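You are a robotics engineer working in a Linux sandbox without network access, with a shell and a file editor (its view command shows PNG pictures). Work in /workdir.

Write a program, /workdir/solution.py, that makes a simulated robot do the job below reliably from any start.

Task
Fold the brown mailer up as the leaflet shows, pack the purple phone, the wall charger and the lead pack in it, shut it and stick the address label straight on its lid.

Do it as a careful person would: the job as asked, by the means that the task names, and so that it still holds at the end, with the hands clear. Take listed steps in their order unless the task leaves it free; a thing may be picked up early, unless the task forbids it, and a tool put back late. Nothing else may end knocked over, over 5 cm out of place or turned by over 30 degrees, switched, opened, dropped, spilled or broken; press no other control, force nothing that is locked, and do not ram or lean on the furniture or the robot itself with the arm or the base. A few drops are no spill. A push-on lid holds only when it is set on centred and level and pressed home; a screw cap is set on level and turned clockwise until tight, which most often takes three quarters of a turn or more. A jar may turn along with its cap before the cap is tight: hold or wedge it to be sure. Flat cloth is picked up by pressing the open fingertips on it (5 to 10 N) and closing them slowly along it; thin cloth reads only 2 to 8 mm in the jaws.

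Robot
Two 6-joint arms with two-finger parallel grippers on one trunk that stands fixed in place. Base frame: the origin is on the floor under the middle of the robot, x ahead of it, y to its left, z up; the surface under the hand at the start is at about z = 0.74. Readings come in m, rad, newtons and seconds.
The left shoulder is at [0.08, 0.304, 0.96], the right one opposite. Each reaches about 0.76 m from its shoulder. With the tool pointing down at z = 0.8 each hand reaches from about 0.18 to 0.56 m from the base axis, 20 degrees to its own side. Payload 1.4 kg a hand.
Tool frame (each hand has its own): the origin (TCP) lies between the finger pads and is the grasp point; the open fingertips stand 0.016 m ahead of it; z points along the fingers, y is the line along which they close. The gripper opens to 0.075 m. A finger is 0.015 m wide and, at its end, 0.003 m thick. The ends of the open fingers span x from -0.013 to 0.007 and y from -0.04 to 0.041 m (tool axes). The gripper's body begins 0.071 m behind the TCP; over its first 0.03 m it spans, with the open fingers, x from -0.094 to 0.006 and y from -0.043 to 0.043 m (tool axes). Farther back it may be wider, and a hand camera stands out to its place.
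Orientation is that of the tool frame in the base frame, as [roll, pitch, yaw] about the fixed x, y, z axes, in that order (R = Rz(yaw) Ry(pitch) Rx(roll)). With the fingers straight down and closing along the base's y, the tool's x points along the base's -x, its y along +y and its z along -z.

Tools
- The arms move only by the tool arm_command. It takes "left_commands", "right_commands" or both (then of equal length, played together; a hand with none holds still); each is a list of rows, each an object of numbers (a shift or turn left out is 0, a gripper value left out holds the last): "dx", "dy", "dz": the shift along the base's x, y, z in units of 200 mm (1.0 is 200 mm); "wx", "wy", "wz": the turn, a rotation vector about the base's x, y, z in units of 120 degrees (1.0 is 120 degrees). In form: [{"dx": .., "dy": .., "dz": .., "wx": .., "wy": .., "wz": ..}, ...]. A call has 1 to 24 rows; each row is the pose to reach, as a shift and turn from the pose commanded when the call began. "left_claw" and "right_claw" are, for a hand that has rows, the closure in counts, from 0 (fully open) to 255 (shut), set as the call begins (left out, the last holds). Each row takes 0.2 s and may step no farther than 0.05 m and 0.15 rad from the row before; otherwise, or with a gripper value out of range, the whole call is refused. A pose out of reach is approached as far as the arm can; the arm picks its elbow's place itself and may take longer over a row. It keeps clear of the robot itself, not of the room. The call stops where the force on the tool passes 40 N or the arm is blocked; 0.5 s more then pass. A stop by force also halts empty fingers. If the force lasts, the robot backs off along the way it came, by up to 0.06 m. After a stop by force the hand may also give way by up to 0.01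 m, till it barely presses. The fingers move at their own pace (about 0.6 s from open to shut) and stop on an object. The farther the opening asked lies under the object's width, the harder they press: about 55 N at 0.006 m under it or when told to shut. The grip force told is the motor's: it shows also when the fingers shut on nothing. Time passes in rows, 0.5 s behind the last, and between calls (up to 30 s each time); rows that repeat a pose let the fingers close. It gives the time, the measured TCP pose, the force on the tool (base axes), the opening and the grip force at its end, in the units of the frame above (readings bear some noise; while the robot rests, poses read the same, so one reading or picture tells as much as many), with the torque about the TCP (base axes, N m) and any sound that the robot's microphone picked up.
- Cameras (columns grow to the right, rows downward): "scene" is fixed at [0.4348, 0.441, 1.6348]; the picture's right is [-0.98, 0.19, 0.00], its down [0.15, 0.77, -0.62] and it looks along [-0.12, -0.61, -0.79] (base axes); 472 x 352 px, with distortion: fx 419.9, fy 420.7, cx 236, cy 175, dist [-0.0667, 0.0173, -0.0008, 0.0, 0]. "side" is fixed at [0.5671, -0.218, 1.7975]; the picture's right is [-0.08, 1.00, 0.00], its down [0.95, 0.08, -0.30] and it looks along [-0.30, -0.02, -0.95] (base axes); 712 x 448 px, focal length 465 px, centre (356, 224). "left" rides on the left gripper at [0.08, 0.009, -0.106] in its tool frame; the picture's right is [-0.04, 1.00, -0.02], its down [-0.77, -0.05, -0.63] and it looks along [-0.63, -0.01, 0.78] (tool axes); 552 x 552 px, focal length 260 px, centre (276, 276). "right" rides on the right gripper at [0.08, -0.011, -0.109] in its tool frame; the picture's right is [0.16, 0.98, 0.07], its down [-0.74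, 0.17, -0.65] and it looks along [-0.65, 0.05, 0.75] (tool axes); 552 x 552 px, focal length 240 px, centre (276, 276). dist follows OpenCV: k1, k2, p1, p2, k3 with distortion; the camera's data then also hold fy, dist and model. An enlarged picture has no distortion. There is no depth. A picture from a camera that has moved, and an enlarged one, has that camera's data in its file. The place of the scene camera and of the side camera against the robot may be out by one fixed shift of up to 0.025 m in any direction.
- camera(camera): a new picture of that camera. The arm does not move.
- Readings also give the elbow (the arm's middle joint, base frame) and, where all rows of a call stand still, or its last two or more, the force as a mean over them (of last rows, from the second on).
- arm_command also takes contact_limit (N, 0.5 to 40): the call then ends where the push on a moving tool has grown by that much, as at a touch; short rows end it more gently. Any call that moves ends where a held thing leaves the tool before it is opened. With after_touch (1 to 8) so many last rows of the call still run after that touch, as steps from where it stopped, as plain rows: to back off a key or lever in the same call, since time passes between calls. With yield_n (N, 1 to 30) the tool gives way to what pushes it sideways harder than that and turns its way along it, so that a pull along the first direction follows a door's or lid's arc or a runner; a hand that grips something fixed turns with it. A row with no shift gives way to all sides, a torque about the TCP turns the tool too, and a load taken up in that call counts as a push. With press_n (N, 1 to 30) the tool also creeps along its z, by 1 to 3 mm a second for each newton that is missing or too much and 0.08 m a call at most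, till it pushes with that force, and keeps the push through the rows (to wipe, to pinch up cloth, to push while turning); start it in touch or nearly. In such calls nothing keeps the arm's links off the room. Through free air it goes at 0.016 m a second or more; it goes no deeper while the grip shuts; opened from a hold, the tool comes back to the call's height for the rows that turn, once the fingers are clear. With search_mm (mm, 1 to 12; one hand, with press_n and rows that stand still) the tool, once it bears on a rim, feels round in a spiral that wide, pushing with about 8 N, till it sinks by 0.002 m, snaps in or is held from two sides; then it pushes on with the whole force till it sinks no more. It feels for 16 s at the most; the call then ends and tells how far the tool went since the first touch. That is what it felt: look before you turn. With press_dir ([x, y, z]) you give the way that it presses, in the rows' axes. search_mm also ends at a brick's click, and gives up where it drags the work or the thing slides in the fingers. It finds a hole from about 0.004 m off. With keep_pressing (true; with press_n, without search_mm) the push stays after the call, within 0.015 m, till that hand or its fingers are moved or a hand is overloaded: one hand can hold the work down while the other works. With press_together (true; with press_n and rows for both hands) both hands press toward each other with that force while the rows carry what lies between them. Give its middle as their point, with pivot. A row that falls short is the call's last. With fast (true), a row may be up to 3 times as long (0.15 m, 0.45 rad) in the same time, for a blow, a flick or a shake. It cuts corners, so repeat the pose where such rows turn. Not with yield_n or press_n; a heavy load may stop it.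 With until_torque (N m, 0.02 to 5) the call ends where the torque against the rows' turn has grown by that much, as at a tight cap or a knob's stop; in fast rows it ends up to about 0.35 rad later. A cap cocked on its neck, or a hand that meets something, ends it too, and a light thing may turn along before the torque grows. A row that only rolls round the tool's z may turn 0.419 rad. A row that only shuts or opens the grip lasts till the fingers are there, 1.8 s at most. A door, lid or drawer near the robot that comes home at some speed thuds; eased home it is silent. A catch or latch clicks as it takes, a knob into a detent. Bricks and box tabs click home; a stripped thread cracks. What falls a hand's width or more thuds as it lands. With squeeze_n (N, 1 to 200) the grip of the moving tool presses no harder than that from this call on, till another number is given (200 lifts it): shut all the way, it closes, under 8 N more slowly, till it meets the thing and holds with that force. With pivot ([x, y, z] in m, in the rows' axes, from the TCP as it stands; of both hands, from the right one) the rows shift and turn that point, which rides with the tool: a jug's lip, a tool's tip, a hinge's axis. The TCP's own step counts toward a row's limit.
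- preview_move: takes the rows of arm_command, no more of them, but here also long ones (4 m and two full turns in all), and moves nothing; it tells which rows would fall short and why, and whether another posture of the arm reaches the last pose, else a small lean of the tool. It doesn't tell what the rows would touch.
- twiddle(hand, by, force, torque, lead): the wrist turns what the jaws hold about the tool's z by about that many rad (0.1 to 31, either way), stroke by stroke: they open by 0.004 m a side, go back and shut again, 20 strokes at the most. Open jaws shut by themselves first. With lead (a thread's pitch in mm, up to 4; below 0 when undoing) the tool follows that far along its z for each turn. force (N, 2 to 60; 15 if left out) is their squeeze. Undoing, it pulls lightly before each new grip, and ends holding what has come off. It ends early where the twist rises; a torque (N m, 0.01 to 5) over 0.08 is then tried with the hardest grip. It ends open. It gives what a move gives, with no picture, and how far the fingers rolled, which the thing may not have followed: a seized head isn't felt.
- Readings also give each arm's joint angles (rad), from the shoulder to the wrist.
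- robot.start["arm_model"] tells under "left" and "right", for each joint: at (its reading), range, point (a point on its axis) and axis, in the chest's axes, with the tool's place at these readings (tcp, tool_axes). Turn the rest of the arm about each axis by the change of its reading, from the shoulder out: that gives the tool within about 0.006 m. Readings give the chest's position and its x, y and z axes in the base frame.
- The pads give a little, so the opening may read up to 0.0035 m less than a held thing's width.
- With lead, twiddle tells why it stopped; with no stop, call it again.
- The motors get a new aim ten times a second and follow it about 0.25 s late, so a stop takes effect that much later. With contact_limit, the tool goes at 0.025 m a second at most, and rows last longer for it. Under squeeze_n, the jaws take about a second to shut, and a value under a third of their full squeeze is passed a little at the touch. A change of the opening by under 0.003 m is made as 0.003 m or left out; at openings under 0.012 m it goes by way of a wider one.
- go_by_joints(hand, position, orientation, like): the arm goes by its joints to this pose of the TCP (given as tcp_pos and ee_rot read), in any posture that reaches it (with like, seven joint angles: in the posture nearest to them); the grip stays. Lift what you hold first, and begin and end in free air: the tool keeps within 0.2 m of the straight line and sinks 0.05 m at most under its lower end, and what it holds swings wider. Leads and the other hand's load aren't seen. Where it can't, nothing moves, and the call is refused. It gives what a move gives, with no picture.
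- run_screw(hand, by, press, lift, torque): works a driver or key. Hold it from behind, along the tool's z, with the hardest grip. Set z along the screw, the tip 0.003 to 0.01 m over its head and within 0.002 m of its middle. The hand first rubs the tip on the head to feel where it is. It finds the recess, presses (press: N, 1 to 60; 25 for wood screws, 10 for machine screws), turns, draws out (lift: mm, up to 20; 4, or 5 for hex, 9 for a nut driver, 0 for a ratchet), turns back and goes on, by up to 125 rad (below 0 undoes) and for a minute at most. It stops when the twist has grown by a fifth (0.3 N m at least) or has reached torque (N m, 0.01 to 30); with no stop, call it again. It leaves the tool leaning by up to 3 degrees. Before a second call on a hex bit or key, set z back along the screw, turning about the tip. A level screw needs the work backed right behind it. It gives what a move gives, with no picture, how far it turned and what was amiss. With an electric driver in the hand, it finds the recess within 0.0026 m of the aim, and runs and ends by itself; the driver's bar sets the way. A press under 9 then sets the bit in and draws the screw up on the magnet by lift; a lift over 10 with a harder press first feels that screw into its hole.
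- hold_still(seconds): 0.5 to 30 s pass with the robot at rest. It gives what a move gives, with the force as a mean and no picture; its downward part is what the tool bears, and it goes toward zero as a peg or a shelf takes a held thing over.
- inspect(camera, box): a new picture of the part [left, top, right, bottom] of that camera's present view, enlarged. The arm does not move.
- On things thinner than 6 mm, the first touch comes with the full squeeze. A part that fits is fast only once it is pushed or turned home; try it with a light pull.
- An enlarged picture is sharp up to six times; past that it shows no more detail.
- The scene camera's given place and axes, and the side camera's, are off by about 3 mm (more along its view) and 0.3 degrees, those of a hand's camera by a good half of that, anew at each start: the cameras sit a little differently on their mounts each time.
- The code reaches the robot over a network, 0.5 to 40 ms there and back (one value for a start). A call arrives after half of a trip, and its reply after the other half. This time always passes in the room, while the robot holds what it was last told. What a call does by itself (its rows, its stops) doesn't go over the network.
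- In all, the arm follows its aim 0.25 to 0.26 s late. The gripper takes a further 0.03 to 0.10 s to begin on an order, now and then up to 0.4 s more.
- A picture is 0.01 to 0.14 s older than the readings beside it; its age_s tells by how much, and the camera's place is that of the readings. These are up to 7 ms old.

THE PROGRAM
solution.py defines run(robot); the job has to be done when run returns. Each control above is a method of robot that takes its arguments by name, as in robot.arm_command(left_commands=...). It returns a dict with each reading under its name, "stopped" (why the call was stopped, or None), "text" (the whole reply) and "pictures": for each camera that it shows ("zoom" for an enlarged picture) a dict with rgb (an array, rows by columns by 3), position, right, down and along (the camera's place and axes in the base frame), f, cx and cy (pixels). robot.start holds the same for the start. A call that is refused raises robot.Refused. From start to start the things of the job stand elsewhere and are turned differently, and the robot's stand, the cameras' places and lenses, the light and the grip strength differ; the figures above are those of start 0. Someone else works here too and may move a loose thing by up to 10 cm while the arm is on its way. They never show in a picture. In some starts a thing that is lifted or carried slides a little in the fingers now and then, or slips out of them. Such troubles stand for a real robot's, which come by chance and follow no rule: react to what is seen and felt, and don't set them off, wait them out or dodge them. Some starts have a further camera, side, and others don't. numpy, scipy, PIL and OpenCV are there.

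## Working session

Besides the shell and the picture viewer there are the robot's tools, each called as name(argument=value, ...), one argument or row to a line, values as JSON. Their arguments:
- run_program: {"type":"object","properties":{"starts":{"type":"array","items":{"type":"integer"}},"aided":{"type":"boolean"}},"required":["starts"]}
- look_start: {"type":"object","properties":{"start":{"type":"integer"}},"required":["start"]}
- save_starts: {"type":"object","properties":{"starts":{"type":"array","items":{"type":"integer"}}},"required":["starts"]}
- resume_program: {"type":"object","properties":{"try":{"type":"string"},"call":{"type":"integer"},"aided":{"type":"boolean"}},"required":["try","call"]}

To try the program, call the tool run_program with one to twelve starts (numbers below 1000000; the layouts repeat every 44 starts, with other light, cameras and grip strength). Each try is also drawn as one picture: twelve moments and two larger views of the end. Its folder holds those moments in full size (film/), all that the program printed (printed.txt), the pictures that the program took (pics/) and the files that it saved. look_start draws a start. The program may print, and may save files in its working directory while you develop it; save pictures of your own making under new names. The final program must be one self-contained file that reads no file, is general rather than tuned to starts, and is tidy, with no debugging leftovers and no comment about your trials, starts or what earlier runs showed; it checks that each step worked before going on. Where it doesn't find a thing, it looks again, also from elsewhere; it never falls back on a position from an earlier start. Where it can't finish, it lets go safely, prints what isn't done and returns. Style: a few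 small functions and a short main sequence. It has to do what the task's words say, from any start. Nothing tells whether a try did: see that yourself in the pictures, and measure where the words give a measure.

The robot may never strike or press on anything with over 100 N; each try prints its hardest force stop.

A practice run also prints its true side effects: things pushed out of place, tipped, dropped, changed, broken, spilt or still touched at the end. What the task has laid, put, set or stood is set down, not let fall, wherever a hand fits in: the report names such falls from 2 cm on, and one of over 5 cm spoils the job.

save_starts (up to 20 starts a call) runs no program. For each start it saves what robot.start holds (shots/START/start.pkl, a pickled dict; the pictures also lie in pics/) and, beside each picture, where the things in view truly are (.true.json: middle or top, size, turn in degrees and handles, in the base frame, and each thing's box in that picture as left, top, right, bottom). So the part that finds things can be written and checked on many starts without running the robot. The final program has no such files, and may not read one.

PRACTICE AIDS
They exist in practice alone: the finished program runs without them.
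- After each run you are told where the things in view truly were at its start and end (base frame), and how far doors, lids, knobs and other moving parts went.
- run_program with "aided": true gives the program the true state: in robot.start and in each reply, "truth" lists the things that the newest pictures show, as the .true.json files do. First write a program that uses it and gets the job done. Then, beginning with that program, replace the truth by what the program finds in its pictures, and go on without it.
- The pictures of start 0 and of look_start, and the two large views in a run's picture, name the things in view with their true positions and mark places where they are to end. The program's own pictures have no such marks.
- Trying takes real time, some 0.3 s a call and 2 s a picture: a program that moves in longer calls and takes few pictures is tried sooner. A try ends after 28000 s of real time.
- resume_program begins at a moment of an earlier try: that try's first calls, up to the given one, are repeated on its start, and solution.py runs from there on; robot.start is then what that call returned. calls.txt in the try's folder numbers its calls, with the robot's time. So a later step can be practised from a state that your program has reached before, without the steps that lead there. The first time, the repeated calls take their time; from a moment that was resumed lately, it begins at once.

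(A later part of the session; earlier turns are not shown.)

```bash
cd /workdir && ls && ls src && wc -l src/* && ls tries 2>/dev/null | tail -20; cat sum last show do | head -80
```

```text
build
cal0.pkl
dev
do
last
old
pics
pics.sh
py
runs
shots
show
solution.py
src
start0
steps
sum
1_geometry.py
2_arms.py
3_cameras.py
4_mailer.py
5_survey.py
6_bench.py
7_poses.py
8_planning.py
90_things.py
91_walls.py
92_lid.py
93_main.py
   110 src/1_geometry.py
   329 src/2_arms.py
   139 src/3_cameras.py
   221 src/4_mailer.py
   159 src/5_survey.py
   200 src/6_bench.py
   138 src/7_poses.py
   105 src/8_planning.py
   274 src/90_things.py
   322 src/91_walls.py
   233 src/92_lid.py
    59 src/93_main.py
  2289 total
#!/bin/bash
/workdir/last | sed -E 's/(raise_fron|raise_back|fold_left_|fold_right|place_for_|fold_wings|fold_tuck|shut_lid|stick_labe)#/\1~/g; s/raise_fron~/F/g; s/raise_back~/B/g; s/fold_left_~/L/g; s/fold_right~/R/g; s/place_for_~/p/g; s/fold_wings~/W/g; s/fold_tuck~/T/g; s/shut_lid~/S/g; s/stick_labe~/lab/g' | awk '{k=$0; gsub(/[0-9]+/,"",k); if(/^##/)delete c; if(c[k]++<2 || /^##|^END/)print}' | cut -c1-200
#!/bin/bash
# usage: ./last            summary of the newest run(s);  ./last START FROM TO [runno]  all lines of calls FROM..TO
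n=$(ls -d /workdir/runs/* | tail -1 | sed 's/_start.*//'); [ -n "$4" ] && n=/workdir/runs/$4
if [ -z "$1" ]; then for d in ${n}_*; do echo "## ${d##*/}: $(grep '^==' $d/log.txt | awk '{printf "%s%s ",substr($3,1,10),$2}' | sed 's/calibrate_.*plan_spots/prep/')"; grep -vE '^(#|==|cal|resumed)|left the tool|stops so far|heard: click|^MOVED' $d/log.txt | sed -E "s, \(the readings are.*,,; s,out of reach. approached as far as the arm can: row [0-9]+ ,,; s,TROUBLE in,T,; s,Trouble: ,," | grep -vE "^  . (reach|stopped)" | cut -c1-150; grep CHEAT $d/log.txt|cut -c1-150; done
else awk -v a=$2 -v b=$3 '/^#/{c=substr($1,2)+0} c>=a&&c<=b' ${n}_start$1*/log.txt | grep -v ' moved [pwl]' | sed -E 's,^(#[0-9]+) [a-z_]*/,\1 ,; s/ +/ /g; s/; the commanded pose.*//' | cut -c1-170; fi
#!/usr/bin/env python3
import sys,re,glob
s=''.join(open(f).read() for f in sorted(glob.glob('/workdir/src/*.py')))
for n in sys.argv[1:]:
    for m in re.finditer(r'^( *)def %s\(.*\n(?:\n*\1 .*\n)+'%n,s,re.M):print(m.group())
#!/bin/bash
# usage: ./do "step;step args" [quiet]   builds and makes solution.py a runner of these steps
/workdir/build
cat > /workdir/solution.py <<F
import sys;sys.path.insert(0,'/workdir/dev')
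import harness
def run(robot):
    harness.G.cheat=$([ -z "$2" ] && echo False || echo True)
    harness.G.peek="$3".split()
    harness.steps(robot,"""$1""")
F
```

```bash
cd /workdir && cat src/1_geometry.py src/2_arms.py src/7_poses.py src/8_planning.py
```

```text
"""Folds the mailer, packs the three things, shuts the lid and sticks the label on.

Lengths are in mm, forces in N, joint angles in rad and all other angles in degrees.
"""
import re
from contextlib import suppress
from itertools import product

import cv2
import numpy as np
from scipy.optimize import least_squares
from scipy.spatial import cKDTree
from scipy.spatial.transform import Rotation


class Trouble(Exception):
    """A step did not work."""


def require(condition, otherwise):
    if not condition:
        raise Trouble(otherwise)


# ---------------------------------------------------------------- geometry

X_AXIS, Y_AXIS, UP = np.eye(3)
LEVEL = X_AXIS + Y_AXIS
inv = np.linalg.inv
norm = np.linalg.norm
rad = np.radians


def sin(degrees):
    return np.sin(rad(degrees))


def cos(degrees):
    return np.cos(rad(degrees))


def unit(v):
    return np.asarray(v, float) / (norm(v, axis=-1, keepdims=True) + 1e-12)


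def dot(a, b):
    return (a * b).sum(-1)


def rot(v):
    return cv2.Rodrigues(np.asarray(v, float))[0]


def rotvec(R):
    return Rotation.from_matrix(R).as_rotvec()


def frame(R, p=(0, 0, 0)):
    M = np.eye(4)
    M[:3, :3], M[:3, 3] = R, p
    return M


def shift(x=0.0, y=0.0, z=0.0):
    return frame(np.eye(3), (x, y, z))


def turn(axis, degrees, about=(0, 0, 0)):
    R = rot(unit(axis) * rad(degrees))
    return frame(R, np.asarray(about) - R @ about)


def nudge(v):
    """The pose made of a shift and a rotation vector."""
    return frame(rot(v[3:]), v[:3])


def offset(A, B):
    """Shift and rotation vector that lead from pose A to pose B."""
    return np.r_[B[:3, 3] - A[:3, 3], rotvec(B[:3, :3] @ A[:3, :3].T)]


def apart(A, B, lever=150):
    """How far two poses differ, with their turn counted at the end of a lever."""
    return norm(offset(A, B) * np.repeat([1, lever], 3))


def between(A, B, t):
    step = offset(A, B) * t
    return frame(rot(step[3:]) @ A[:3, :3], A[:3, 3] + step[:3])


def apply(M, points):
    return np.asarray(points, float) @ M[:3, :3].T + M[:3, 3]


def yaw(M):
    return np.degrees(np.arctan2(M[1, 0], M[0, 0]))


def grid(*axes):
    return np.stack(np.meshgrid(*axes, indexing="ij"), -1)


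def sample(image, pixels):
    """An image's values at (column, row) positions; zero outside it."""
    flat = np.float32(pixels).reshape(len(pixels), -1, 2)
    return cv2.remap(image, flat, None, cv2.INTER_LINEAR).reshape(pixels.shape[:-1] + image.shape[2:])


# ---------------------------------------------------------------- arms

JOINTS = [0, 1, 3, 4, 5, 6]
TIP = shift(z=16)
STIFFNESS = np.array([80, 80, 80, 10, 10, 10.0])
FRICTION = np.array([7, 4, 6, 9, 10, 10]) * 1e-3
FRICTION_PER_NM = np.array([0, 1.85, 2, 10, 8, 0]) * 1e-3
DROOP = np.array([0, -3, -3, 0, 0, 0]) * 1e-3
FLEX = np.array([0, 1, 1, 5, 1, 0]) * 1e-3
BACKLASH = np.array([4, 1.2, 0.5, 0.9, 1.1, 1.2]) * 1e-3
LINK_MASS = np.array([1.4, 1.0, 0.45, 0.4, 0.7])
STRETCHED = np.array([0.005, 0.005, 0.55, 0.005, 0.005, 0.005])
PACE = np.array([1.6, 1.6, 1.2, 1, 1, 0.8])
BEAM = np.array([145, 440, 30])
NO_PUSH, NO_LOAD = np.zeros(3), np.zeros((0, 4))
# Ends of a call after which the move can go on: card that slips on a finger, or a pose that is all but reached.
HARMLESS = r"left the tool|short by 0\.0(0\d)? m and 0\.(0|1[0-2 ])"
# The hand as balls: x, y, z, radius.
FINGER = np.array([(x, r - 2, -h, r) for h, r, xs in ((3, 4, [0]), (20, 6, [0, -20]), (40, 8, [0, -20, -38]),
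                                                      (66, 11, [-3, -28, -55, -82])) for x in xs])
PALM = np.array([(x, y, -89, 13) for x in (-84, -56, -28, -2) for y in (-35, 0, 35)]
                + [(-44, 0, z, 31) for z in (-120, -150, -182)]
                + [(10, 0, -122, 9), (45, 0, -122, 9), (86, 0, -134, 22)])


class Arm:
    """One arm. Poses are those of the point between the fingertips."""

    def __init__(self, start, name):
        model = start["arm_model"][name]
        chest = np.array(start["chest position"])
        self.name = name
        self.side = 1 if name == "right" else -1
        self.zero = np.array(model["at"])[JOINTS]
        self.low, self.high = np.array(model["range"])[JOINTS].T
        self.points = (np.array(model["point"])[JOINTS] + chest) * 1e3
        self.axes = unit(np.array(model["axis"])[JOINTS])
        axes = Rotation.from_matrix(np.array(model["tool_axes"]).T).as_matrix()
        self.tool = frame(axes, (np.array(model["tcp"]) + chest) * 1e3) @ TIP
        self.offsets, self.mount = np.zeros(6), np.eye(4)
        self.read(start)
        self.sent, self.adrift = self.tcp, False
        self.aim = self.wanted = self.q
        self.way, self.push = np.zeros(6), NO_PUSH
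        self.load, self.source = NO_LOAD, None

    def read(self, reply):
        R = Rotation.from_euler("xyz", reply[self.name + "_ee_rot"]).as_matrix()
        self.locate(frame(R, np.array(reply[self.name + "_tcp_pos"]) * 1e3))
        self.gap = reply[self.name + "_finger_gap"] * 1e3
        self.squeeze = reply[self.name + "_grasp_force"]

    def locate(self, tcp):
        self.tcp, self.q = tcp, self.inverse(tcp @ TIP)[0]

    def chain(self, q):
        """The tip's pose by the joint angles, with each joint's axis and a point on it."""
        R, p, axes, points = np.eye(3), np.zeros(3), [], []
        for axis, point, angle in zip(self.axes, self.points, q - self.zero):
            axes.append(R @ axis)
            points.append(R @ point + p)
            R = R @ rot(axis * angle)
            p = points[-1] - R @ point
        return frame(R, p) @ self.tool, np.array(axes), np.array(points)

    def inverse(self, pose):
        """Joint angles for a tip pose, with the elbow up, and by how much it is out of reach."""
        wrist = apply(pose, (-44, 0, -182.3)) - (60, -300.1 * self.side, 960)
        heading = np.arctan2(wrist[1], wrist[0])
        axes = rot(-heading * UP) @ pose[:3, :3]
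        pitch, swivel = np.arctan2(axes[0, 2], axes[2, 2]) % (2 * np.pi), -np.arcsin(np.clip(axes[1, 2], -1, 1))
        roll = (rot(pitch * Y_AXIS) @ rot(swivel * X_AXIS)).T @ axes[:, 0]
        out, up = norm(wrist[:2]) - 20 - 74 * np.sin(pitch), wrist[2] - 74 * np.cos(pitch)
        span = np.clip(np.hypot(out, up), 20, 510)
        elbow = np.arccos((span ** 2 - 264 ** 2 - 252.3 ** 2) / (2 * 264 * 252.3))
        shoulder = np.arctan2(out, up) - np.arctan2(252.3 * np.sin(elbow), 264 + 252.3 * np.cos(elbow))
        elbow += 0.2404
        q = (self.side * heading, shoulder, elbow, pitch - shoulder - elbow,
             np.pi / 2 + self.side * swivel, self.side * np.arctan2(roll[1], roll[0]))
        return np.array(q), np.hypot(out, up) - 510

    def levers(self, q):
        """Torque on each joint for a force at the tip."""
        M, axes, points = self.chain(q)
        return np.cross(axes, M[:3, 3] - points) * 1e-3

    def weight(self, q):
        """Torque of the arm's own weight on each joint."""
        M, axes, p = self.chain(q)
        centres = np.array([*(p[1:4] + p[2:5]) / 2, p[5], apply(M, (-44, 0, -116))])
        borne = np.triu(np.tile(LINK_MASS, (6, 1)), -1)
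        moments = borne @ centres - borne.sum(1)[:, None] * p
        return 9.81e-3 * (moments[:, 0] * axes[:, 1] - moments[:, 1] * axes[:, 0])

    def sag(self, q, way=0):
        """What load and play add to the motors' angles."""
        return FLEX * self.weight(q) - BACKLASH * way

    @property
    def links(self):
        return self.q + self.sag(self.q, np.clip((self.aim - self.q) / 0.008, -1, 1))

    def forward(self, links):
        return self.mount @ self.chain(links + self.offsets)[0]

    @property
    def pose(self):
        return self.forward(self.links)

    @property
    def goal(self):
        return self.forward(self.wanted + self.sag(self.wanted))

    @property
    def force(self):
        """What the fingertips press with, by how far the joints fall short."""
        scale = 1 / (STIFFNESS * (FRICTION + FRICTION_PER_NM * np.abs(self.weight(self.q))))
        torque = STIFFNESS * (self.wanted - self.q)
        return self.push + np.linalg.lstsq(self.levers(self.q) * scale[:, None], torque * scale, rcond=None)[0]

    def solve(self, goal):
        """Motor angles for a true pose, and about how many mm of reach are to spare."""
        q, miss = self.inverse(inv(self.mount) @ goal)
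        q = q - self.offsets - self.sag(q)
        return q, min(-miss, 200 * np.minimum(q - self.low, self.high - q).min())

    def posture(self, goal):
        """Motor angles for a true pose; at the end of its reach the hand gives up a little of its tilt."""
        def miss(angles):
            return offset(self.forward(angles + self.sag(angles)), goal) * np.repeat([1, 40], 3)

        q, spare = self.solve(goal)
        if spare < 0:
            bounds = self.low + STRETCHED, self.high - 0.005
            q = least_squares(miss, np.clip(q, *bounds), bounds=bounds, method="dogbox", max_nfev=12).x
            require(norm(miss(q)) < 9, f"the {self.name} hand is {-spare:.0f} mm short of its goal")
        return q

    def balls(self, q, gap, as_read=False):
        """Centres and radii of balls that fill the hand and the arm: truly, or as the controller has them."""
        M, _, p = self.chain(q if as_read else q + self.offsets)
        finger = FINGER + (0, gap / 2, 0, 0)
        parts = np.vstack([finger, finger * (1, -1, 1, 1), PALM, self.load])
        centres = np.vstack([apply(M, parts[:, :3]), p[4], np.linspace(p[3], p[2], 6), np.linspace(p[2], p[1], 6)[1:4]])
        radii = np.r_[parts[:, 3], 42, 42, 32, 32, 36, 45, 50, 40, 36, 36]
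        return centres if as_read else apply(self.mount, centres), radii

    def command(self, q, push):
        """The TCP pose to send so that the soft, sticky joints come to q and press with push."""
        levers = self.levers(q)
        torque = levers @ push
        self.way = np.clip(self.way + (q - self.wanted) / 0.002 + levers @ (push - self.push) / 0.2, -1, 1)
        band = FRICTION + FRICTION_PER_NM * np.abs(self.weight(q) - torque) + BACKLASH
        aim = q + 0.9 * band * self.way + DROOP + torque / STIFFNESS
        self.wanted, self.push = q, push
        self.aim = np.clip(aim, self.low + 0.005, self.high - 0.005)
        return self.chain(self.aim)[0] @ inv(TIP)


def hand(point, camera, lean=0.0, toward=0.0):
    """Fingers down at a point, the camera's side at one azimuth, the wrist leaning toward another."""
    return shift(*point) @ turn((-sin(toward), cos(toward), 0), lean) @ turn(UP, camera) @ turn(X_AXIS, 180)


def down(newtons):
    return -newtons * UP


def off_body(points):
    """Distance from the beam that carries the arms, or from the post on it."""
    beam = norm(np.maximum(np.abs(points - (0, 0, 820)) - BEAM, 0), axis=1)
    return np.minimum(beam, norm(points[:, :2] + (60, 0), axis=1) - 70)


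def curve(start, end, bows, step):
    """Joint angles along a smooth path that bows away from the straight one."""
    knots = np.linspace(start, end, 4) + np.vstack([np.zeros(6), bows, np.zeros(6)])
    count = 4 + int(norm(np.diff(knots, axis=0) * PACE, axis=1).sum() / step)
    t = (1 - np.cos(np.pi * np.arange(1, count + 1) / count)) / 2
    return np.array([(1 - t) ** 3, 3 * t * (1 - t) ** 2, 3 * t * t * (1 - t), t ** 3]).T @ knots


def way_out(arm, clearance):
    """Joint angles along the short straight way that best backs a hand off what it is close to."""
    ends = [arm.solve(shift(*35 * unit(way)) @ arm.goal)[0] for way in product((-1, 0, 1), repeat=3) if any(way)]
    return max((np.linspace(arm.wanted, end, 4) for end in ends), key=lambda path: sum(map(clearance, path)))


class Rig:
    """Both arms, moved along joint paths."""

    def __init__(self, robot):
        self.robot = robot
        self.left, self.right = self.arms = [Arm(robot.start, name) for name in ("left", "right")]
        self.table = 740.0
        self.clicks = 0

    def arm(self, side):
        return self.arms[side > 0]

    def take(self, reply):
        self.clicks += reply["text"].count("click")
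        for arm in self.arms:
            arm.read(reply)

    def restate(self, arm, tcp):
        """Sends the commanded pose outright: rows only count from the last one, which a stop changes."""
        arm.sent, angles = tcp, Rotation.from_matrix(tcp[:3, :3]).as_euler("xyz")
        with suppress(self.robot.Refused):
            self.take(self.robot.go_by_joints(hand=arm.name, position=list(tcp[:3, 3] / 1e3),
                                              orientation=list(angles), like=list(np.insert(arm.q, 2, 0))))

    def send(self, poses, options):
        """One call with these TCP poses; returns how many were done, and why not all."""
        for arm in poses:
            steps = [offset(arm.sent, pose) / np.repeat([200, rad(120)], 3) for pose in poses[arm]]
            options[arm.name + "_commands"] = [dict(zip("dx dy dz wx wy wz".split(), s.tolist())) for s in steps]
        try:
            reply = self.robot.arm_command(fast=True, **options)
        except self.robot.Refused as refusal:
            reply = self.robot.hold_still(seconds=0.5) | {"stopped": str(refusal)}
        self.take(reply)
        problem = reply["stopped"] or "".join(re.findall(".*out of reach.*", reply["text"]))
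        done = int([*re.findall(r"row (\d+)", problem), len(steps)][0])
        for arm in self.arms:
            if "now the measured one" in reply["text"]:
                arm.sent, arm.adrift = arm.tcp, True
            elif arm in poses:
                arm.sent, arm.adrift = poses[arm][done - 1], arm.adrift or bool(problem)
                if problem and not re.search(HARMLESS, problem):
                    self.restate(arm, arm.tcp)
        return done - bool(reply["stopped"]), problem

    def play(self, paths, settle=1, gap=None, **options):
        """Runs, for each arm, a list of (joint angles, push); the fingers go to the gap as it begins.

        Card that snaps over jolts a hand that presses on it, so the move goes on after two such stops by force.
        """
        count = max(map(len, paths.values())) + settle
        for arm in paths:
            if gap is not None:
                options[arm.name + "_claw"] = int(round(255 * (1 - min(gap, 75) / 75)))
            if not arm.push.any():
                arm.way = np.clip(arm.way + (arm.wanted - arm.q) / 0.002, -1, 1)
        first, stops = 0, 0
        while first < count:
            rows = range(first, min(first + 24, count))
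            poses = {arm: [arm.command(*path[min(i, len(path) - 1)]) for i in rows] for arm, path in paths.items()}
            done, problem = self.send(poses, options)
            first, stops = first + done, stops + ("stopped" in problem)
            jolted = stops < 3 and any(f"{arm.name} hand): the force" in problem for arm in self.arms if arm.push.any())
            astray = any(np.abs(path[min(first, len(path) - 1)][0] - arm.q).max() > 0.3 for arm, path in paths.items())
            if jolted or "left the tool" in problem:
< truncated 82 characters >self.arms}
            if problem and (stops > 3 or astray or not (jolted or re.search(HARMLESS, problem))):
                for arm in self.arms:
                    if arm.adrift:
                        arm.wanted, arm.aim, arm.push = arm.q, arm.q, NO_PUSH
                raise Trouble(problem)

    def move(self, routes, speed=80.0, settle=1, **options):
        """Straight lines through poses, or (pose, push) pairs; the arms keep in step."""
        paths = {arm: [] for arm in routes}
        last = {arm: (arm.goal, arm.push) for arm in routes}
        for i in range(max(map(len, routes.values()))):
            stops = {arm: route[min(i, len(route) - 1)] for arm, route in routes.items()}
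            stops = {arm: stop if isinstance(stop, tuple) else (stop, NO_PUSH) for arm, stop in stops.items()}
            count = 1
            for arm, (pose, push) in stops.items():
                way = offset(last[arm][0], pose)
                joints = np.abs(arm.solve(pose)[0] - arm.solve(last[arm][0])[0]).max()
                count = max(count, max(norm(way[:3]), 80 * joints) / (0.2 * speed), norm(way[3:]) / 0.15,
                            norm(push - last[arm][1]) / 3)
            for (arm, (pose, push)), t in product(stops.items(), np.linspace(0, 1, int(np.ceil(count)) + 1)[1:]):
                paths[arm].append((arm.posture(between(last[arm][0], pose, t)), last[arm][1] * (1 - t) + push * t))
            last = stops
        self.play(paths, settle, **options)

    def grip(self, gap, *arms, settle=2, **options):
        self.play({arm: [(arm.wanted, arm.push)] for arm in arms}, settle, gap, **options)

    def grip_card(self, *arms):
        self.grip(0, *arms)
        require(min(arm.gap for arm in arms) > 0.45, "the fingers missed the card")

    def room(self, arm, gap, obstacles):
        """A function that tells by how much a posture stays clear of everything."""
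        things = cKDTree(obstacles)
        other = self.arm(-arm.side)
        others, widths = other.balls(other.q, other.gap)

        def clearance(q):
            if (q < arm.low - 0.04).any() or (q > arm.high + 0.04).any():
                return -100
            centres, radii = arm.balls(q, gap)
            arms = (norm(centres[:, None] - others, axis=2) - widths).min(1) - 15
            free = [things.query(centres)[0], centres[:, 2] - self.table, off_body(centres) - 20, arms]
            shoulder = norm(centres[:-9] - arm.points[1], axis=1) - radii[:-9] - 85
            return min((np.min(free, 0) - radii).min(), shoulder.min())
        return clearance

    def swing(self, arm, goal, obstacles, gap=None):
        """Through free air, by the joints and round whatever is in the way."""
        if arm.adrift:
            self.restate(arm, arm.sent)
            arm.adrift = False
        clearance = self.room(arm, max(arm.gap, gap or 0), obstacles)
        lead = way_out(arm, clearance) if clearance(arm.wanted) < 18 else [arm.wanted]
        start, end = lead[-1], arm.posture(goal)
        ends = np.array([clearance(start), clearance(end)]) - 2
        random, least = np.random.default_rng(0), np.inf
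        for spread in np.linspace(0, 1, 150):
            bows = spread * (random.normal(0, 0.8, (2, 6)) / PACE + (0, -0.5, -0.3, 0, 0, 0))
            path = curve(start, end, bows, 0.07)
            needed = np.minimum((ends + 40 * norm((path[:, None] - (start, end)) * PACE, axis=2)).min(1), 30)
            lack = max(need - clearance(q) for q, need in zip(path, needed))
            if lack < least:
                least, best = lack, bows
            if least <= 10 * spread:
                break
        require(least <= 25, f"the {arm.name} arm finds no free way")
        cramped = len(lead) > 1 and gap is not None and abs(gap - arm.gap) > 2
        path = (*lead[1:], *curve(start, end, best, 0.17))
        self.play({arm: [(q, NO_PUSH) for q in path]}, 2, None if cramped else gap)
        require(apart(arm.pose, arm.goal) < 30, f"the {arm.name} arm is held up")
        if cramped:
            self.grip(gap, arm, settle=1)


# ---------------------------------------------------------------- the hands' poses, in the mailer's axes

def mirror(pose, side):
    return np.diag([side, 1, 1, 1]) @ pose @ np.diag([1, side, 1, 1])


def pinch(x, y, toward, camera=-90):
    """A hand that lies in the flat blank's plane, with the card between its fingers."""
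    return hand((x, y, MID), toward + camera, 90, toward)


def back(distance):
    return shift(z=-distance)


def above(pose):
    """Where a slanting hand starts from to pinch an upright wall."""
    return shift(z=30) @ pose @ back(40)


def turned_like(other, pose):
    return frame(other[:3, :3], pose[:3, 3])


def edge_grip(height, tilt=0):
    """One fingertip on the front crease, the other on the table before the front wall's edge."""
    return turn(-X_AXIS, tilt, (0, -50, 0)) @ hand((50, -85.5, height + 3), 0, 40, 0)


def edge_push(angle, gap, short=0):
    """Open fingers, with the outer one's pad against the edge of the slanting front wall."""
    return hand((50, gap / 2 - short - 56 - 62 * cos(angle), max(62 * sin(angle) - 22, 6)), 0, 40, 0)


def front_twist(angle, height=45):
    return fold("front", angle) @ pinch(50, -56 - height, -50, 90)


def front_hold(side, angle=87):
    return mirror(fold("front", angle) @ pinch(55, -101, -41, 90), side)


def tipped(angle):
    """Tips the blank over its right rear edge."""
    return turn((-83, 163, 0), angle, (219, 40, 0))


def ear_hold(side, wall, ear=0, slant=30):
    return mirror(fold("back_ear", wall, ear) @ pinch(122, 98, slant) @ back(-9), side)


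def ear_sweep(side, end):
    """Shut fingers that push an ear round nearly onto its wall, passing under the lid's wing, and leave upward."""
    if end > 0:
        stops = [(0, 36, 43, -25, 18), (30, 11, 43, -38, 16), (60, 6, 40, -50, 16), (85, 5, 36, -60, 19),
                 (110, 4, 32, -70, 22), (130, 3, 32, -78, 22), (152, 2, 33, -85, 21)]
    else:
        stops = [(*stop, 20, 0, 28) for stop in ((0, 20), (30, 8), (60, 6), (85, 5), (110, 4), (130, 4), (148, 3))]

    def beside(angle, off, lean, toward, height, radius=42):
        x, y = radius * cos(angle) + off * sin(angle), off * cos(angle) - radius * sin(angle)
        return mirror(hand((88.4 + x, end * (58 + y), height), -158, lean, toward), side)
    there = [beside(*stops[0][:4], 45, 80)] + [beside(*stop) for stop in stops]
    return there, [beside(*stop[:4], 28) for stop in stops[-2:1:-1]] + [beside(*stops[2][:4], 85, 50)]


def roller(side, point, lean, gap=0, slant=37):
    """A hand that closes across the side wall, with its inner finger at a point."""
    return mirror(shift(*point) @ turn(Y_AXIS, lean) @ hand((0, 0, 0), -90, slant, -90) @ shift(y=-gap / 2), side)


def flap_entry(side):
    """Shut fingers that come down beside the side flap and slip under its raised edge."""
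    return [roller(side, (x, -5, z), 47) for x, z in ((240, 70), (230, 20), (199, 11))]


def under_flap(side, outer, top, off, lean, gap=0):
    return roller(side, apply(fold("inner", outer, top, top), (197, -5, -off)), lean, gap)


def wall_press(side, y, height):
    """Shut fingers whose ends lie across the rolled wall's top."""
    return mirror(hand((88, y, height), 0, 8, -90), side)


def lid_push(angle):
    return hand(apply(fold("lid", 86, angle), (55, 215, 6)), -140, 35, -60)


def wing_hold(side, lid, wing):
    return mirror(fold("wing", 88, lid, wing) @ pinch(118, 184, 22), side)


def wing_fork(side, lid, x, out, swivel, gap):
    """Open fingers from the side: one on the wing, this far out from the lid, the other behind it."""
    finger = fold("lid", 88, lid) @ shift(x, 192, out) @ turn(Y_AXIS, swivel)
    return mirror(finger @ pinch(0, 0, 22) @ shift(y=-gap / 2), side)


def tuck_hold(lid, tuck):
    return fold("tuck", 89, lid, tuck) @ pinch(35, 262, 50)


def tuck_hook(lid, off):
    """Shut fingers under the tuck flap of a lid that leans forward."""
    return hand(apply(fold("tuck", 89, lid, 55), (45, 262, off)), -140, 42 + lid / 5, -50)


def tuck_fork(lid, tuck, along=30):
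    """Fingers 42 mm apart that cradle the corner between lid and tuck flap, one of them this far along the flap."""
    depth = along * sin(tuck)
    swivel = np.degrees(np.arccos((depth + 1) / 42))
    corner = fold("lid", 89, lid) @ shift(0, 229 + along * cos(tuck), depth)
    return corner @ turn(X_AXIS, -swivel) @ pinch(0, 0, 22 + lid / 6) @ shift(y=-21)


def backstop(y, x=-5, height=45):
    return hand((x, y, height), 180, 50, 172)


def dab(side, x, y, height):
    return hand((x, y, height), -120, 15, -25) if side > 0 else hand((x, y, height), 200, 35, 165)


def grasp(lean):
    """In a thing's own axes: the hand that takes it across its width."""
    return hand((0, 0, -3.5), 0, lean, 0)


def in_box(side, height):
    return shift(0, 6, height) @ turn(UP, 90 - 90 * side)


def label_hold(swing, camera, elevation, y=0, z=0):
    """In the label's axes: the hand that pinches its near end, or from aside its corner; moved ahead and up."""
    return shift(0.38 * swing, -30 - abs(swing) / 20) @ turn(UP, swing) @ hand((0, y, z), camera, 90 - elevation, -90)


# ---------------------------------------------------------------- where to work

AMPLE = 15


def shape(**angles):
    return Mailer(np.eye(4), np.array([angles.get(panel, 0.0) for panel, _ in PARTS])).points()[::4]


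def stages():
    """For each stage of the work, the mailer's shape and the hardest poses: side, pose, gap and force downward."""
    def holding(side):
        return [(side, front_hold(side), 0, 12), (side, above(front_hold(side)), 40, 0)]

    def ears(side):
        return [(side, ear_sweep(side, end)[0][i], 0, 0) for end in (1, -1) for i in (0, 1, 3, -1)] + holding(-side)

    def rolling(side):
        return [(side, under_flap(side, 90, 52, 0, 0, 66), 66, 2), (side, roller(side, (89, 2, 25), -8, 0, 41), 30, 5),
                (side, shift(18 * side, -20) @ wall_press(side, -10, 64), 0, 11)]

    def flap(side):
        poses = [(side, pose, 0, 0) for pose in flap_entry(side)]
        return poses + [(side, under_flap(side, 68, 6, 2, 28, 66), 66, 0)] + rolling(side) + holding(-side)[:1]

    def packing(side):
        poses = in_box(side, 10) @ grasp(0), in_box(side, 90) @ grasp(0), wing_hold(side, -20, 22)
        return [(side, pose, 50, 0) for pose in poses] + holding(side)

    def wing(side):
        return [(side, pose, 50, 0) for pose in (
            wing_hold(side, -20, 22) @ back(50), wing_hold(side, -20, 89), wing_fork(side, -17, 145, 22, -76, 56),
            wing_fork(side, -14, 80, 36, -70, 56), wing_fork(side, -12, 52, 18, -5, 17))] + holding(side)

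    flat, fronted, walled = shape(), shape(front=90), shape(front=90, back=88, lid=-38)
    erect = shape(front=90, back=90, lid=-30, front_ear=90, back_ear=90, outer=90, top=90, inner=90)
    half = np.vstack([walled[walled[:, 0] > 0], erect])
    leaving = 1, front_hold(1) @ back(50), 30, 0
    return {
        "front lift": (flat, [(1, edge_grip(-1, -4), 75, 16), (1, edge_grip(-1, 43), 60, 16),
                              (-1, dab(-1, -55, 0, 3), 0, 9)]),
        "front crease": (fronted, [(1, front_twist(145), 7, 9), (1, front_twist(92), 0, 7)]),
        "back lift": (fronted, [*((-1, tipped(13) @ ear_hold(-1, 0, 20, -8) @ back(far), 60, 0) for far in (0, 60)),
                                (-1, ear_hold(-1, 90), 0, 4), leaving]),
        "back crease": (walled, [*((-1, ear_hold(-1, 86, -12) @ back(far), 30, 0) for far in (0, 45)), *holding(1),
                                 (-1, ear_hold(-1, 153, -30), 0, 8), (-1, ear_hold(-1, 110, -5), 0, 8), leaving]),
        "left ears": (walled, ears(-1)),
        "left flap": (walled, flap(-1)),
        "left roll": (walled, [*rolling(-1), (1, above(ear_hold(1, 72, 0, 34)), 50, 0), leaving, holding(-1)[1],
                               (1, ear_hold(1, 72, 0, 34) @ back(20), 50, 0), (1, ear_hold(1, 95, 0, 34), 0, 5)]),
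        "right ears": (half, ears(1) + [(1, lid_push(-38), 0, 0)]),
        "right flap": (half, flap(1)),
        "packing": (erect, packing(1) + packing(-1)),
        "lid": (erect, [*wing(1), *wing(-1), (1, tuck_hold(-20, 28), 50, 0), (1, tuck_hold(-30, 105), 0, 3),
                        (1, tuck_hold(25, 50), 0, 3), (1, tuck_fork(10, 64) @ back(35), 42, 0),
                        (1, tuck_fork(69, 114), 42, 0), (-1, backstop(80), 0, 0), (-1, dab(-1, 30, 25, 63), 0, 5),
                        (1, LABEL_PLACE @ label_hold(0, 0, 30, -30, 16), 12, 0)])}


def margins(bench, spot, points, poses, way):
    """What each of the hands' poses has to spare with the mailer at a spot, and the mailer itself on its way there."""
    for side, pose, *rest in poses:
        spare = bench.ease(bench.arm(side), spot @ pose, *rest)
        yield min(spare, 3 * spare - 12)
    yield bench.inside_mat(apply(spot, [(x, points[:, 1].min(), 0) for x in (0, 60)])).min()
    for pose in way:
        gap = bench.fixtures.query(apply(pose, points), distance_upper_bound=30)[0].min()
        yield min(gap - 8, 4 * gap - 50)


def choose_spot(bench, last, stage):
    """The mailer's pose, near the middle and the last spot if there is one, at which the hands' poses are easiest."""
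    middle = shift(385, 0, bench.table) @ turn(UP, -90)
    near = middle if last is None else between(last, middle, 0.5)
    spots = grid(range(280, 450, 10), range(-120, 130 if last is None else 290, 20), range(-130, -45, 5)).reshape(-1, 3)
    costs = norm((spots - (*near[:2, 3], yaw(near))) * (1, 1, 3), axis=1) / 20
    best = (-np.inf, None)
    for cost, (x, y, angle) in zip(np.sort(costs), spots[costs.argsort()]):
        spot, least = shift(x, y, bench.table) @ turn(UP, angle), AMPLE
        if AMPLE - cost <= best[0]:
            break
        way = [spot] if last is None else (between(last, spot, t) for t in (1, 0.5, 0.75, 0.25))
        if all((least := min(least, margin)) - cost > best[0] for margin in margins(bench, spot, *stage, way)):
            best = least - cost, spot
    return best[1]


def plan_spots(bench):
    """The arms' reach is short, so the mailer is moved a little from stage to stage."""
    spot = None
    for name, stage in stages().items():
        spot = bench.spots[name] = choose_spot(bench, spot, stage)


def work_area(bench):
    """Low points that the mailer and the hands pass through before it is packed, or that its open lid will screen."""
    points = [block(bench.spots["packing"] @ shift(y=100), 350, 440, 0)]
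    for name, (outline, poses) in list(stages().items())[:-1]:
        points.append(apply(bench.spots[name], outline))
        for side, pose, gap, _ in poses:
            centres, radii = bench.arm(side).balls(bench.arm(side).solve(bench.spots[name] @ pose)[0], gap)
            points.append(centres - np.outer(radii, UP))
    return np.array([point for point in np.vstack(points) if point[2] < bench.table + 30])
```

```bash
cd /workdir && cat src/90_things.py src/93_main.py; ls runs | tail -30; ls runs/130_start660*; cat runs/130_start660*/printed.txt
```

```text
# ---------------------------------------------------------------- moving the things to pack

HOVER = shift(z=35)
UPRIGHT, ANY_LEAN = (0, 10, 20), (0, -10, 10, -20, 20, 30, 38)


def azimuth(v):
    return np.degrees(np.arctan2(v[1], v[0]))


def room_at(bench, arm, pose, things):
    return min(bench.ease(arm, rise @ pose, 75, 0, things, 32) for rise in (HOVER, np.eye(4)))


def grasps(bench, name, leans, skews=(0,)):
    """The roomier ways to take a thing: the arm, its lean, and the thing's pose as the fingers are set for it."""
    things = cKDTree(bench.standing())
    ways = [(arm, lean, bench.items[name] @ turn(UP, angle + skew))
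            for lean, arm, skew, angle in product(leans, bench.arms, skews, (0, 180))]
    rooms = [min(room_at(bench, arm, pose @ grasp(lean), things), AMPLE) for arm, lean, pose in ways]
    return [way for way, room in zip(ways, rooms) if room > max(2, max(rooms) - 5)]


def has_stayed(bench, name, arm):
    """Looks at a thing from where a hand hovers over it; if it is gone from there, seeks it anew."""
    before, hover, gap = bench.items[name], arm.goal, arm.gap
    views = bench.cameras.views(block(before, 340, 340, 0))
    if not spot_item(bench, views, name, cells_about(before, 340, 340, 2), before):
        find_items(bench)
        bench.stand_by(bench.arm(-arm.side), **ASIDE)
        bench.go(arm, hover, gap)
    bench.items[name] = min((bench.items[name] @ turn(UP, a) for a in (0, 180)), key=lambda pose: apart(before, pose))
    return apart(before, bench.items[name], 40) < 8


def carry(bench, name, arm, lean, pose, place, rise=HOVER):
    """Takes a thing and sets it down at a place; returns whether it got there."""
    (colour, length, width, _), angle = ITEMS[name], inv(bench.items[name]) @ pose
    bench.stand_by(bench.arm(-arm.side), **ASIDE)
    bench.go(arm, HOVER @ pose @ grasp(lean), 75)
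    if not has_stayed(bench, name, arm):
        return False
    source = bench.items.pop(name) @ angle @ grasp(lean)
    bench.move({arm: [source]})
    for _ in range(4):
        if arm.squeeze < 4:
            bench.grip(0, arm, settle=7, squeeze_n=9 if name == "lead pack" else 18)
    arm.load, arm.source = np.insert(block(inv(grasp(lean)), length - 16, width - 16, 0, step=32), 3, 9, 1), source
    bench.move({arm: [HOVER @ source]}, settle=0)
    if arm.gap > width - 10:
        bench.go(arm, rise @ place @ grasp(lean))
    if arm.gap > width - 10:
        bench.move({arm: [shift(z=6) @ place @ grasp(lean), (place @ grasp(lean), down(2))]})
    arrived, arm.load, arm.source = arm.gap > width - 10, NO_LOAD, None
    bench.grip(arm.gap + 14, arm, squeeze_n=200)
    bench.move({arm: [rise @ arm.goal]}, settle=2)
    bench.items[name], face = place, block(place, length, width, 0, step=4)
    if arrived and from_above([bench.cameras.look(arm.name)], colour, face).mean() > 0.2:
        return True
    find_items(bench)
    return False


def rake(bench, name):
    """Draws a thing that lies too far or too near to be taken, with the fingertips hooked over its edge."""
    def stroke(arm, veer, beyond):
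        pose = bench.items[name]
        way = rot(rad(veer) * UP) @ (X_AXIS if near else unit((arm.points[0] - pose[:3, 3]) * LEVEL))
        edge = 0.5 / np.max(np.abs(way @ pose[:3, :2]) / ITEMS[name][1:3])
        point = pose[:3, 3] - (edge + beyond) * way + (10 - beyond / 2) * UP
        hook = hand(point, -90 * arm.side, 33) if near else fingertip(arm, point)
        return hook, shift(*((55 if near else 100) + beyond) * way) @ hook

    def merit(way):
        return min(6, *(bench.ease(way[0], pose, 0, 3, others) for pose in stroke(*way))) - abs(way[1]) / 10 + way[2]

    near = bench.items[name][0, 3] < 290
    others = cKDTree(np.vstack([bench.standing(), *bench.item_points(but=name)]))
    arm, *way = max(product(bench.arms, (0, 20, -20, 40, -40), (16, 12, 8)), key=merit)
    bench.stand_by(bench.arm(-arm.side), **ASIDE)
    bench.stand_by(arm)
    bench.grip(0, arm)
    bench.go(arm, HOVER @ stroke(arm, *way)[0])
    if has_stayed(bench, name, arm):
        start, end = stroke(arm, *way)
        bench.move({arm: [shift(z=6) @ start, (start, down(2.5)), (end, down(2.5)), end, HOVER @ end]}, speed=40)
        bench.items[name] = shift(*offset(start, end)[:3]) @ bench.items[name]
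        has_stayed(bench, name, arm)


def footprints(name, places):
    """Points that fill a thing's outline at each of some places, seen from above."""
    outline = block(np.eye(4), *ITEMS[name][1:3], 0, step=16)
    return np.array([apply(place, outline) for place in places]).reshape(-1, *outline.shape) * LEVEL


def free_places(bench, name, needed):
    """Places on the mat for a thing: first those in easy reach that are clear all round, yet waste little room."""
    spots = cells_about(bench.mat @ shift(z=8), *MAT, 14).reshape(-1, 3)
    taken = cKDTree(LEVEL * np.vstack([needed, bench.fixtures.data, *bench.item_points(but=name)]))
    turns = [turn(UP, yaw(bench.mat) + angle) for angle in range(0, 360, 30)]
    places = np.array([shift(*spot) @ turns for spot in spots[taken.query(spots * LEVEL)[0] > 25]]).reshape(-1, 4, 4)
    points = footprints(name, places)
    room = np.minimum(taken.query(points, distance_upper_bound=60)[0], np.minimum(bench.inside_mat(points) + 18, 60))
    reach = distance(places[:, :2, 3], [arm.points[0, :2] for arm in bench.arms])
    strain = np.maximum(np.abs(reach - 330), 70) + np.maximum(260 - places[:, 0, 3], 0)
    costs = strain / 10 + room.mean(1) / 6 - np.minimum(room.min(1), 28)
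    if name != "phone" and "phone" in bench.items and in_the_way(bench, "phone", needed):
        for reserved in footprints("phone", free_places(bench, "phone", needed)[:1]):
            costs += 50 * (distance(points, reserved).min(1) < 20)
    return [places[i] for i in costs.argsort() if room[i].min() > 13]


def vacant(bench, name, places):
    others = [points * LEVEL for points in bench.item_points(but=name)]
    return [place for place, points in zip(places, footprints(name, places))
            if all(distance(points, other).min() > 20 for other in others)]


def middle_places(bench, name):
    """Places at which a thing can pass from one hand to the other."""
    return vacant(bench, name, [shift(x, y, bench.table + 9) @ turn(UP, angle)
                                for y, x, angle in product((0, 60, -60), (370, 300, 440), (90, -90))])


def seats(bench, name):
    """Places on the flat blank, where a thing rides along when that is slid."""
    spots = (0, 0), (0, 80), (0, -80), (-135, 0), (135, 0), (0, 160), (0, 240)
    return vacant(bench, name, [bench.box.pose @ shift(*spot, 9) @ turn(UP, angle)
                                for spot, angle in product(spots, (0, 180))])


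def rides(bench, name):
    return distance(footprints(name, [bench.items[name]]), apply(bench.box.pose, BLANK) * LEVEL).max() < 12


def in_the_way(bench, name, needed):
    return distance(footprints(name, [bench.items[name]]), needed * LEVEL).min() < 8


def nearest_first(bench):
    return sorted(bench.items, key=lambda name: bench.items[name][0, 3])


def relocate(bench, name, places, leans=()):
    """Gets a thing a step nearer to the first of the places that a hand reaches, with one of the leans if given."""
    def reaches(arm, place, lean):
        return room_at(bench, arm, place @ grasp(lean), things) > 11

    things = cKDTree(bench.standing())
    ways = grasps(bench, name, ANY_LEAN) or grasps(bench, name, ANY_LEAN, (14, -14))
    if not ways:
        return rake(bench, name)
    move = next(((arm, lean, pose, place) for place in places + middle_places(bench, name) for arm, lean, pose in ways
                 if reaches(arm, place, lean) and any(reaches(arm, place, later) for later in leans or [lean])), None)
    require(move, f"there is no room to put the {name} aside")
    carry(bench, name, *move)


def park(bench, name, needed, leans=()):
    """Gets a thing clear of the points that the work needs, and to where it can be taken with one of the leans."""
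    for _ in range(7):
        if not in_the_way(bench, name, needed) and (not leans or grasps(bench, name, leans)):
            return
        relocate(bench, name, free_places(bench, name, needed), leans)
    raise Trouble(f"the {name} could not be put aside")


def pack(bench):
    """Stacks the things in the middle of the mailer."""
    def is_inside(name):
        return (np.abs(apply(inv(bench.box.pose), bench.items[name][:3, 3])[:2]) < (75, 45)).all()

    for name in ("phone", "charger", "lead pack")[len(bench.packed):]:
        for _ in range(5):
            if not is_inside(name):
                place_at(bench, "packing")
                park(bench, name, block(bench.box.pose @ shift(y=30), 300, 290, 0), UPRIGHT)
                bench.measure()
                height = 2 + sum(ITEMS[other][3] for other in bench.packed)
                arm, lean, pose = grasps(bench, name, UPRIGHT)[0]
                carry(bench, name, arm, lean, pose, bench.box.pose @ in_box(arm.side, height + 8), shift(z=90 - height))
        require(is_inside(name), f"the {name} is not packed")
        bench.packed.append(name)
        del bench.items[name]


# ---------------------------------------------------------------- sliding the flat blank

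HANDLES = np.vstack([grid(np.linspace(-190, 190, 7), (-30, 30), [0]).reshape(-1, 3),
                     grid((-60, 60), (-90, 90, 150, 200, 250), [0]).reshape(-1, 3)])


def fingertip(arm, point):
    """Shut fingers on a point, leaning toward the shoulder as far as the reach needs."""
    way = arm.points[0] - point
    lean = np.interp(norm(way[:2]), (380, 630, 690, 740), (0, 50, 50, 60))
    return hand(point, azimuth(way) + 90 * arm.side, lean, azimuth(way))


def slide_route(bench, goal):
    """Poses of the blank on its way to a goal; it is turned where there is room for that."""
    def through(*stops):
        return [between(a, b, t) @ inv(BLANK_MIDDLE) for a, b in zip(stops, stops[1:])
                for t in np.linspace(0, 1, int(apart(a, b) / 35) + 2)[1:]]

    def merit(route):
        points = np.vstack([apply(pose, BLANK[::6]) for pose in route])
        off_stand = norm(points[:, :2], axis=1).min() - 110
        return min(bench.fixtures.query(points, distance_upper_bound=20)[0].min(), off_stand, 20) - len(route) / 2

    start, end = bench.box.pose @ BLANK_MIDDLE, goal @ BLANK_MIDDLE
    places = grid(range(290, 460, 30), range(-180, 181, 40), [bench.table]).reshape(-1, 3)
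    detours = [through(start, frame(start[:3, :3], place), frame(end[:3, :3], place), end)
               for place in places[bench.inside_mat(places) > 110]]
    return [bench.box.pose] + max([through(start, end)] + detours, key=merit)


def slide_along(bench, route):
    """Presses both hands on the blank and takes it as far along a route as they can."""
    def count(arm, track):
        fine = (bench.inside_mat(point) > 10 and bench.ease(arm, fingertip(arm, point), 0, 7, things) > 5
                for point in track)
        return next((i for i, good in enumerate(fine) if not good), len(track))

    things = cKDTree(np.vstack([bench.fixtures.data, *bench.item_points()]))
    riders = {name: inv(route[0]) @ pose for name, pose in bench.items.items() if rides(bench, name)}
    tracks = np.stack([apply(pose, HANDLES) for pose in route], 1)
    gaps = tracks[:, None, :, 1] - tracks[:, :, 1]
    counts = np.minimum.outer(*([count(arm, track) for track in tracks] for arm in bench.arms))
    counts = np.minimum(counts, np.cumprod(gaps > 200, 2).sum(2))
    balance = norm((HANDLES[:, None] + HANDLES) / 2 - (0, 50, 0), axis=2) + np.abs(gaps[..., 0] - 270)
    pair = np.unravel_index((counts - balance / 1000).argmax(), counts.shape)
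    require(counts[pair] > 1, "the hands cannot slide the blank")
    poses = {arm: [fingertip(arm, point) for point in tracks[i, :counts[pair]]] for arm, i in zip(bench.arms, pair)}
    bench.stand_by(bench.right, **ASIDE)
    for arm in bench.arms:
        bench.go(arm, HOVER @ poses[arm][0], 1)
    bench.measure()
    if apart(bench.box.pose, route[0]) < 15:
        bench.move({arm: [shift(z=6) @ poses[arm][0], (poses[arm][0], down(7))] for arm in poses}, 50)
        bench.move({arm: [(b, down(7) + 2 * unit(offset(a, b)[:3])) for a, b in zip(stops, stops[1:])]
                    for arm, stops in poses.items()}, 50)
        bench.move({arm: [(shift(*offset(arm.pose, arm.goal)[:2]) @ arm.goal, down(7))] for arm in poses}, 40)
        bench.move({arm: [arm.pose, HOVER @ arm.pose] for arm in poses})
        bench.box.pose = route[counts[pair] - 1]
        bench.measure()
        bench.items.update({name: bench.box.pose @ pose for name, pose in riders.items()})


def clear_route(bench, route, later):
    """Puts what lies in the blank's way aside for good, or else on the blank."""
    swept = np.vstack([apply(pose, BLANK[::3]) for pose in route])
    for name, _ in product(nearest_first(bench), range(5)):
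        if in_the_way(bench, name, swept) and not rides(bench, name):
            relocate(bench, name, free_places(bench, name, np.vstack([swept, later])) + seats(bench, name))


def bring_blank(bench):
    """Slides the blank to where its front wall is lifted, and clears the room that the folding needs."""
    goal, later = bench.spots["front lift"], work_area(bench)
    for attempt in range(10):
        here, there = (min(margins(bench, pose, *stages()["front lift"], [])) for pose in (bench.box.pose, goal))
        if apart(bench.box.pose, goal) < 45 and here > min(there - 2, 8) - 2 * attempt:
            bench.spots["front lift"] = bench.box.pose
            for name in nearest_first(bench):
                park(bench, name, np.vstack([later, bench.box.points()]))
            return
        route = slide_route(bench, goal)
        clear_route(bench, route, later)
        slide_along(bench, route)
    raise Trouble("the blank could not be brought in front of the arms")


# ---------------------------------------------------------------- the job

JOB = {"finding the things": (calibrate_on_blank, map_room, find_items, plan_spots),
       "folding the mailer": (raise_front_wall, raise_back_wall, fold_left_side, fold_right_side),
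       "packing it": (pack,),
       "shutting it": (reopen_lid, fold_wings, fold_tuck, tuck_in, press_lid),
       "sticking the label on": (stick_label,)}


def put_back(bench, arm):
    """Returns what a hand carries to where it was taken from."""
    if arm.source is not None:
        source, arm.source = arm.source, None
        bench.go(arm, HOVER @ source)
        bench.move({arm: [source]}, speed=40)
    arm.load = NO_LOAD


def let_go(bench):
    """Gets both hands empty and clear, as far as that can be done; one that holds the mailer goes last."""
    arms = sorted(bench.arms, key=lambda arm: 0.45 < arm.gap < 3)
    for arm, action in product(arms, (put_back, Bench.release, Bench.stand_by)):
        try:
            action(bench, arm)
        except (Trouble, bench.robot.Refused) as trouble:
            print(f"While letting go: {trouble}")


def take_stock(bench):
    """Sees anew how things stand; a side wall that was let go has sprung half open."""
    if not bench.spots:
        return
    if bench.box.angle("front") < 45:
        bench.box.pose = locate_blank(bench)
    bench.measure()
    for side in (1, -1):
        if side not in bench.box.latched and bench.box.angle("back_ear", side) > 45:
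            bench.measure(side, outer=(90, 50, 50, 0), top=(90, 50, 30, 0), inner=(90, 55, 10, 0))
    find_items(bench)


def achieve(bench, steps):
    """Runs steps, which skip what is done already, and begins them again after a trouble."""
    for attempt in range(6):
        try:
            for step in (take_stock,) * (attempt > 0) + steps:
                step(bench)
            return True
        except (Trouble, bench.robot.Refused) as trouble:
            print(f"Trouble: {trouble}")
            let_go(bench)
    return False


def run(robot):
    bench, undone = Bench(robot), list(JOB)
    while undone and achieve(bench, JOB[undone[0]]):
        undone.pop(0)
    print("Not done: " + ", ".join(undone) if undone else "Done.")
127_start505
127_start509
127_start513
127_start514
127_start521
127_start525
127_start526
128_start497
129_start2025
129_start2028
129_start2035
129_start2040
129_start2050
129_start637
129_start643
129_start646
129_start648
129_start649
130_start660
130_start662
130_start663
130_start667
130_start673
130_start690
130_start694
130_start695
130_start698
130_start699
130_start700
130_start703
calls.txt
film
film.png
pics
printed.txt
solution.py
Trouble: the right arm finds no free way
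Trouble: the right arm finds no free way
Trouble: the right arm finds no free way
Trouble: the right arm finds no free way
Trouble: the right arm finds no free way
Trouble: the right arm finds no free way
Not done: packing it, shutting it, sticking the label on
```

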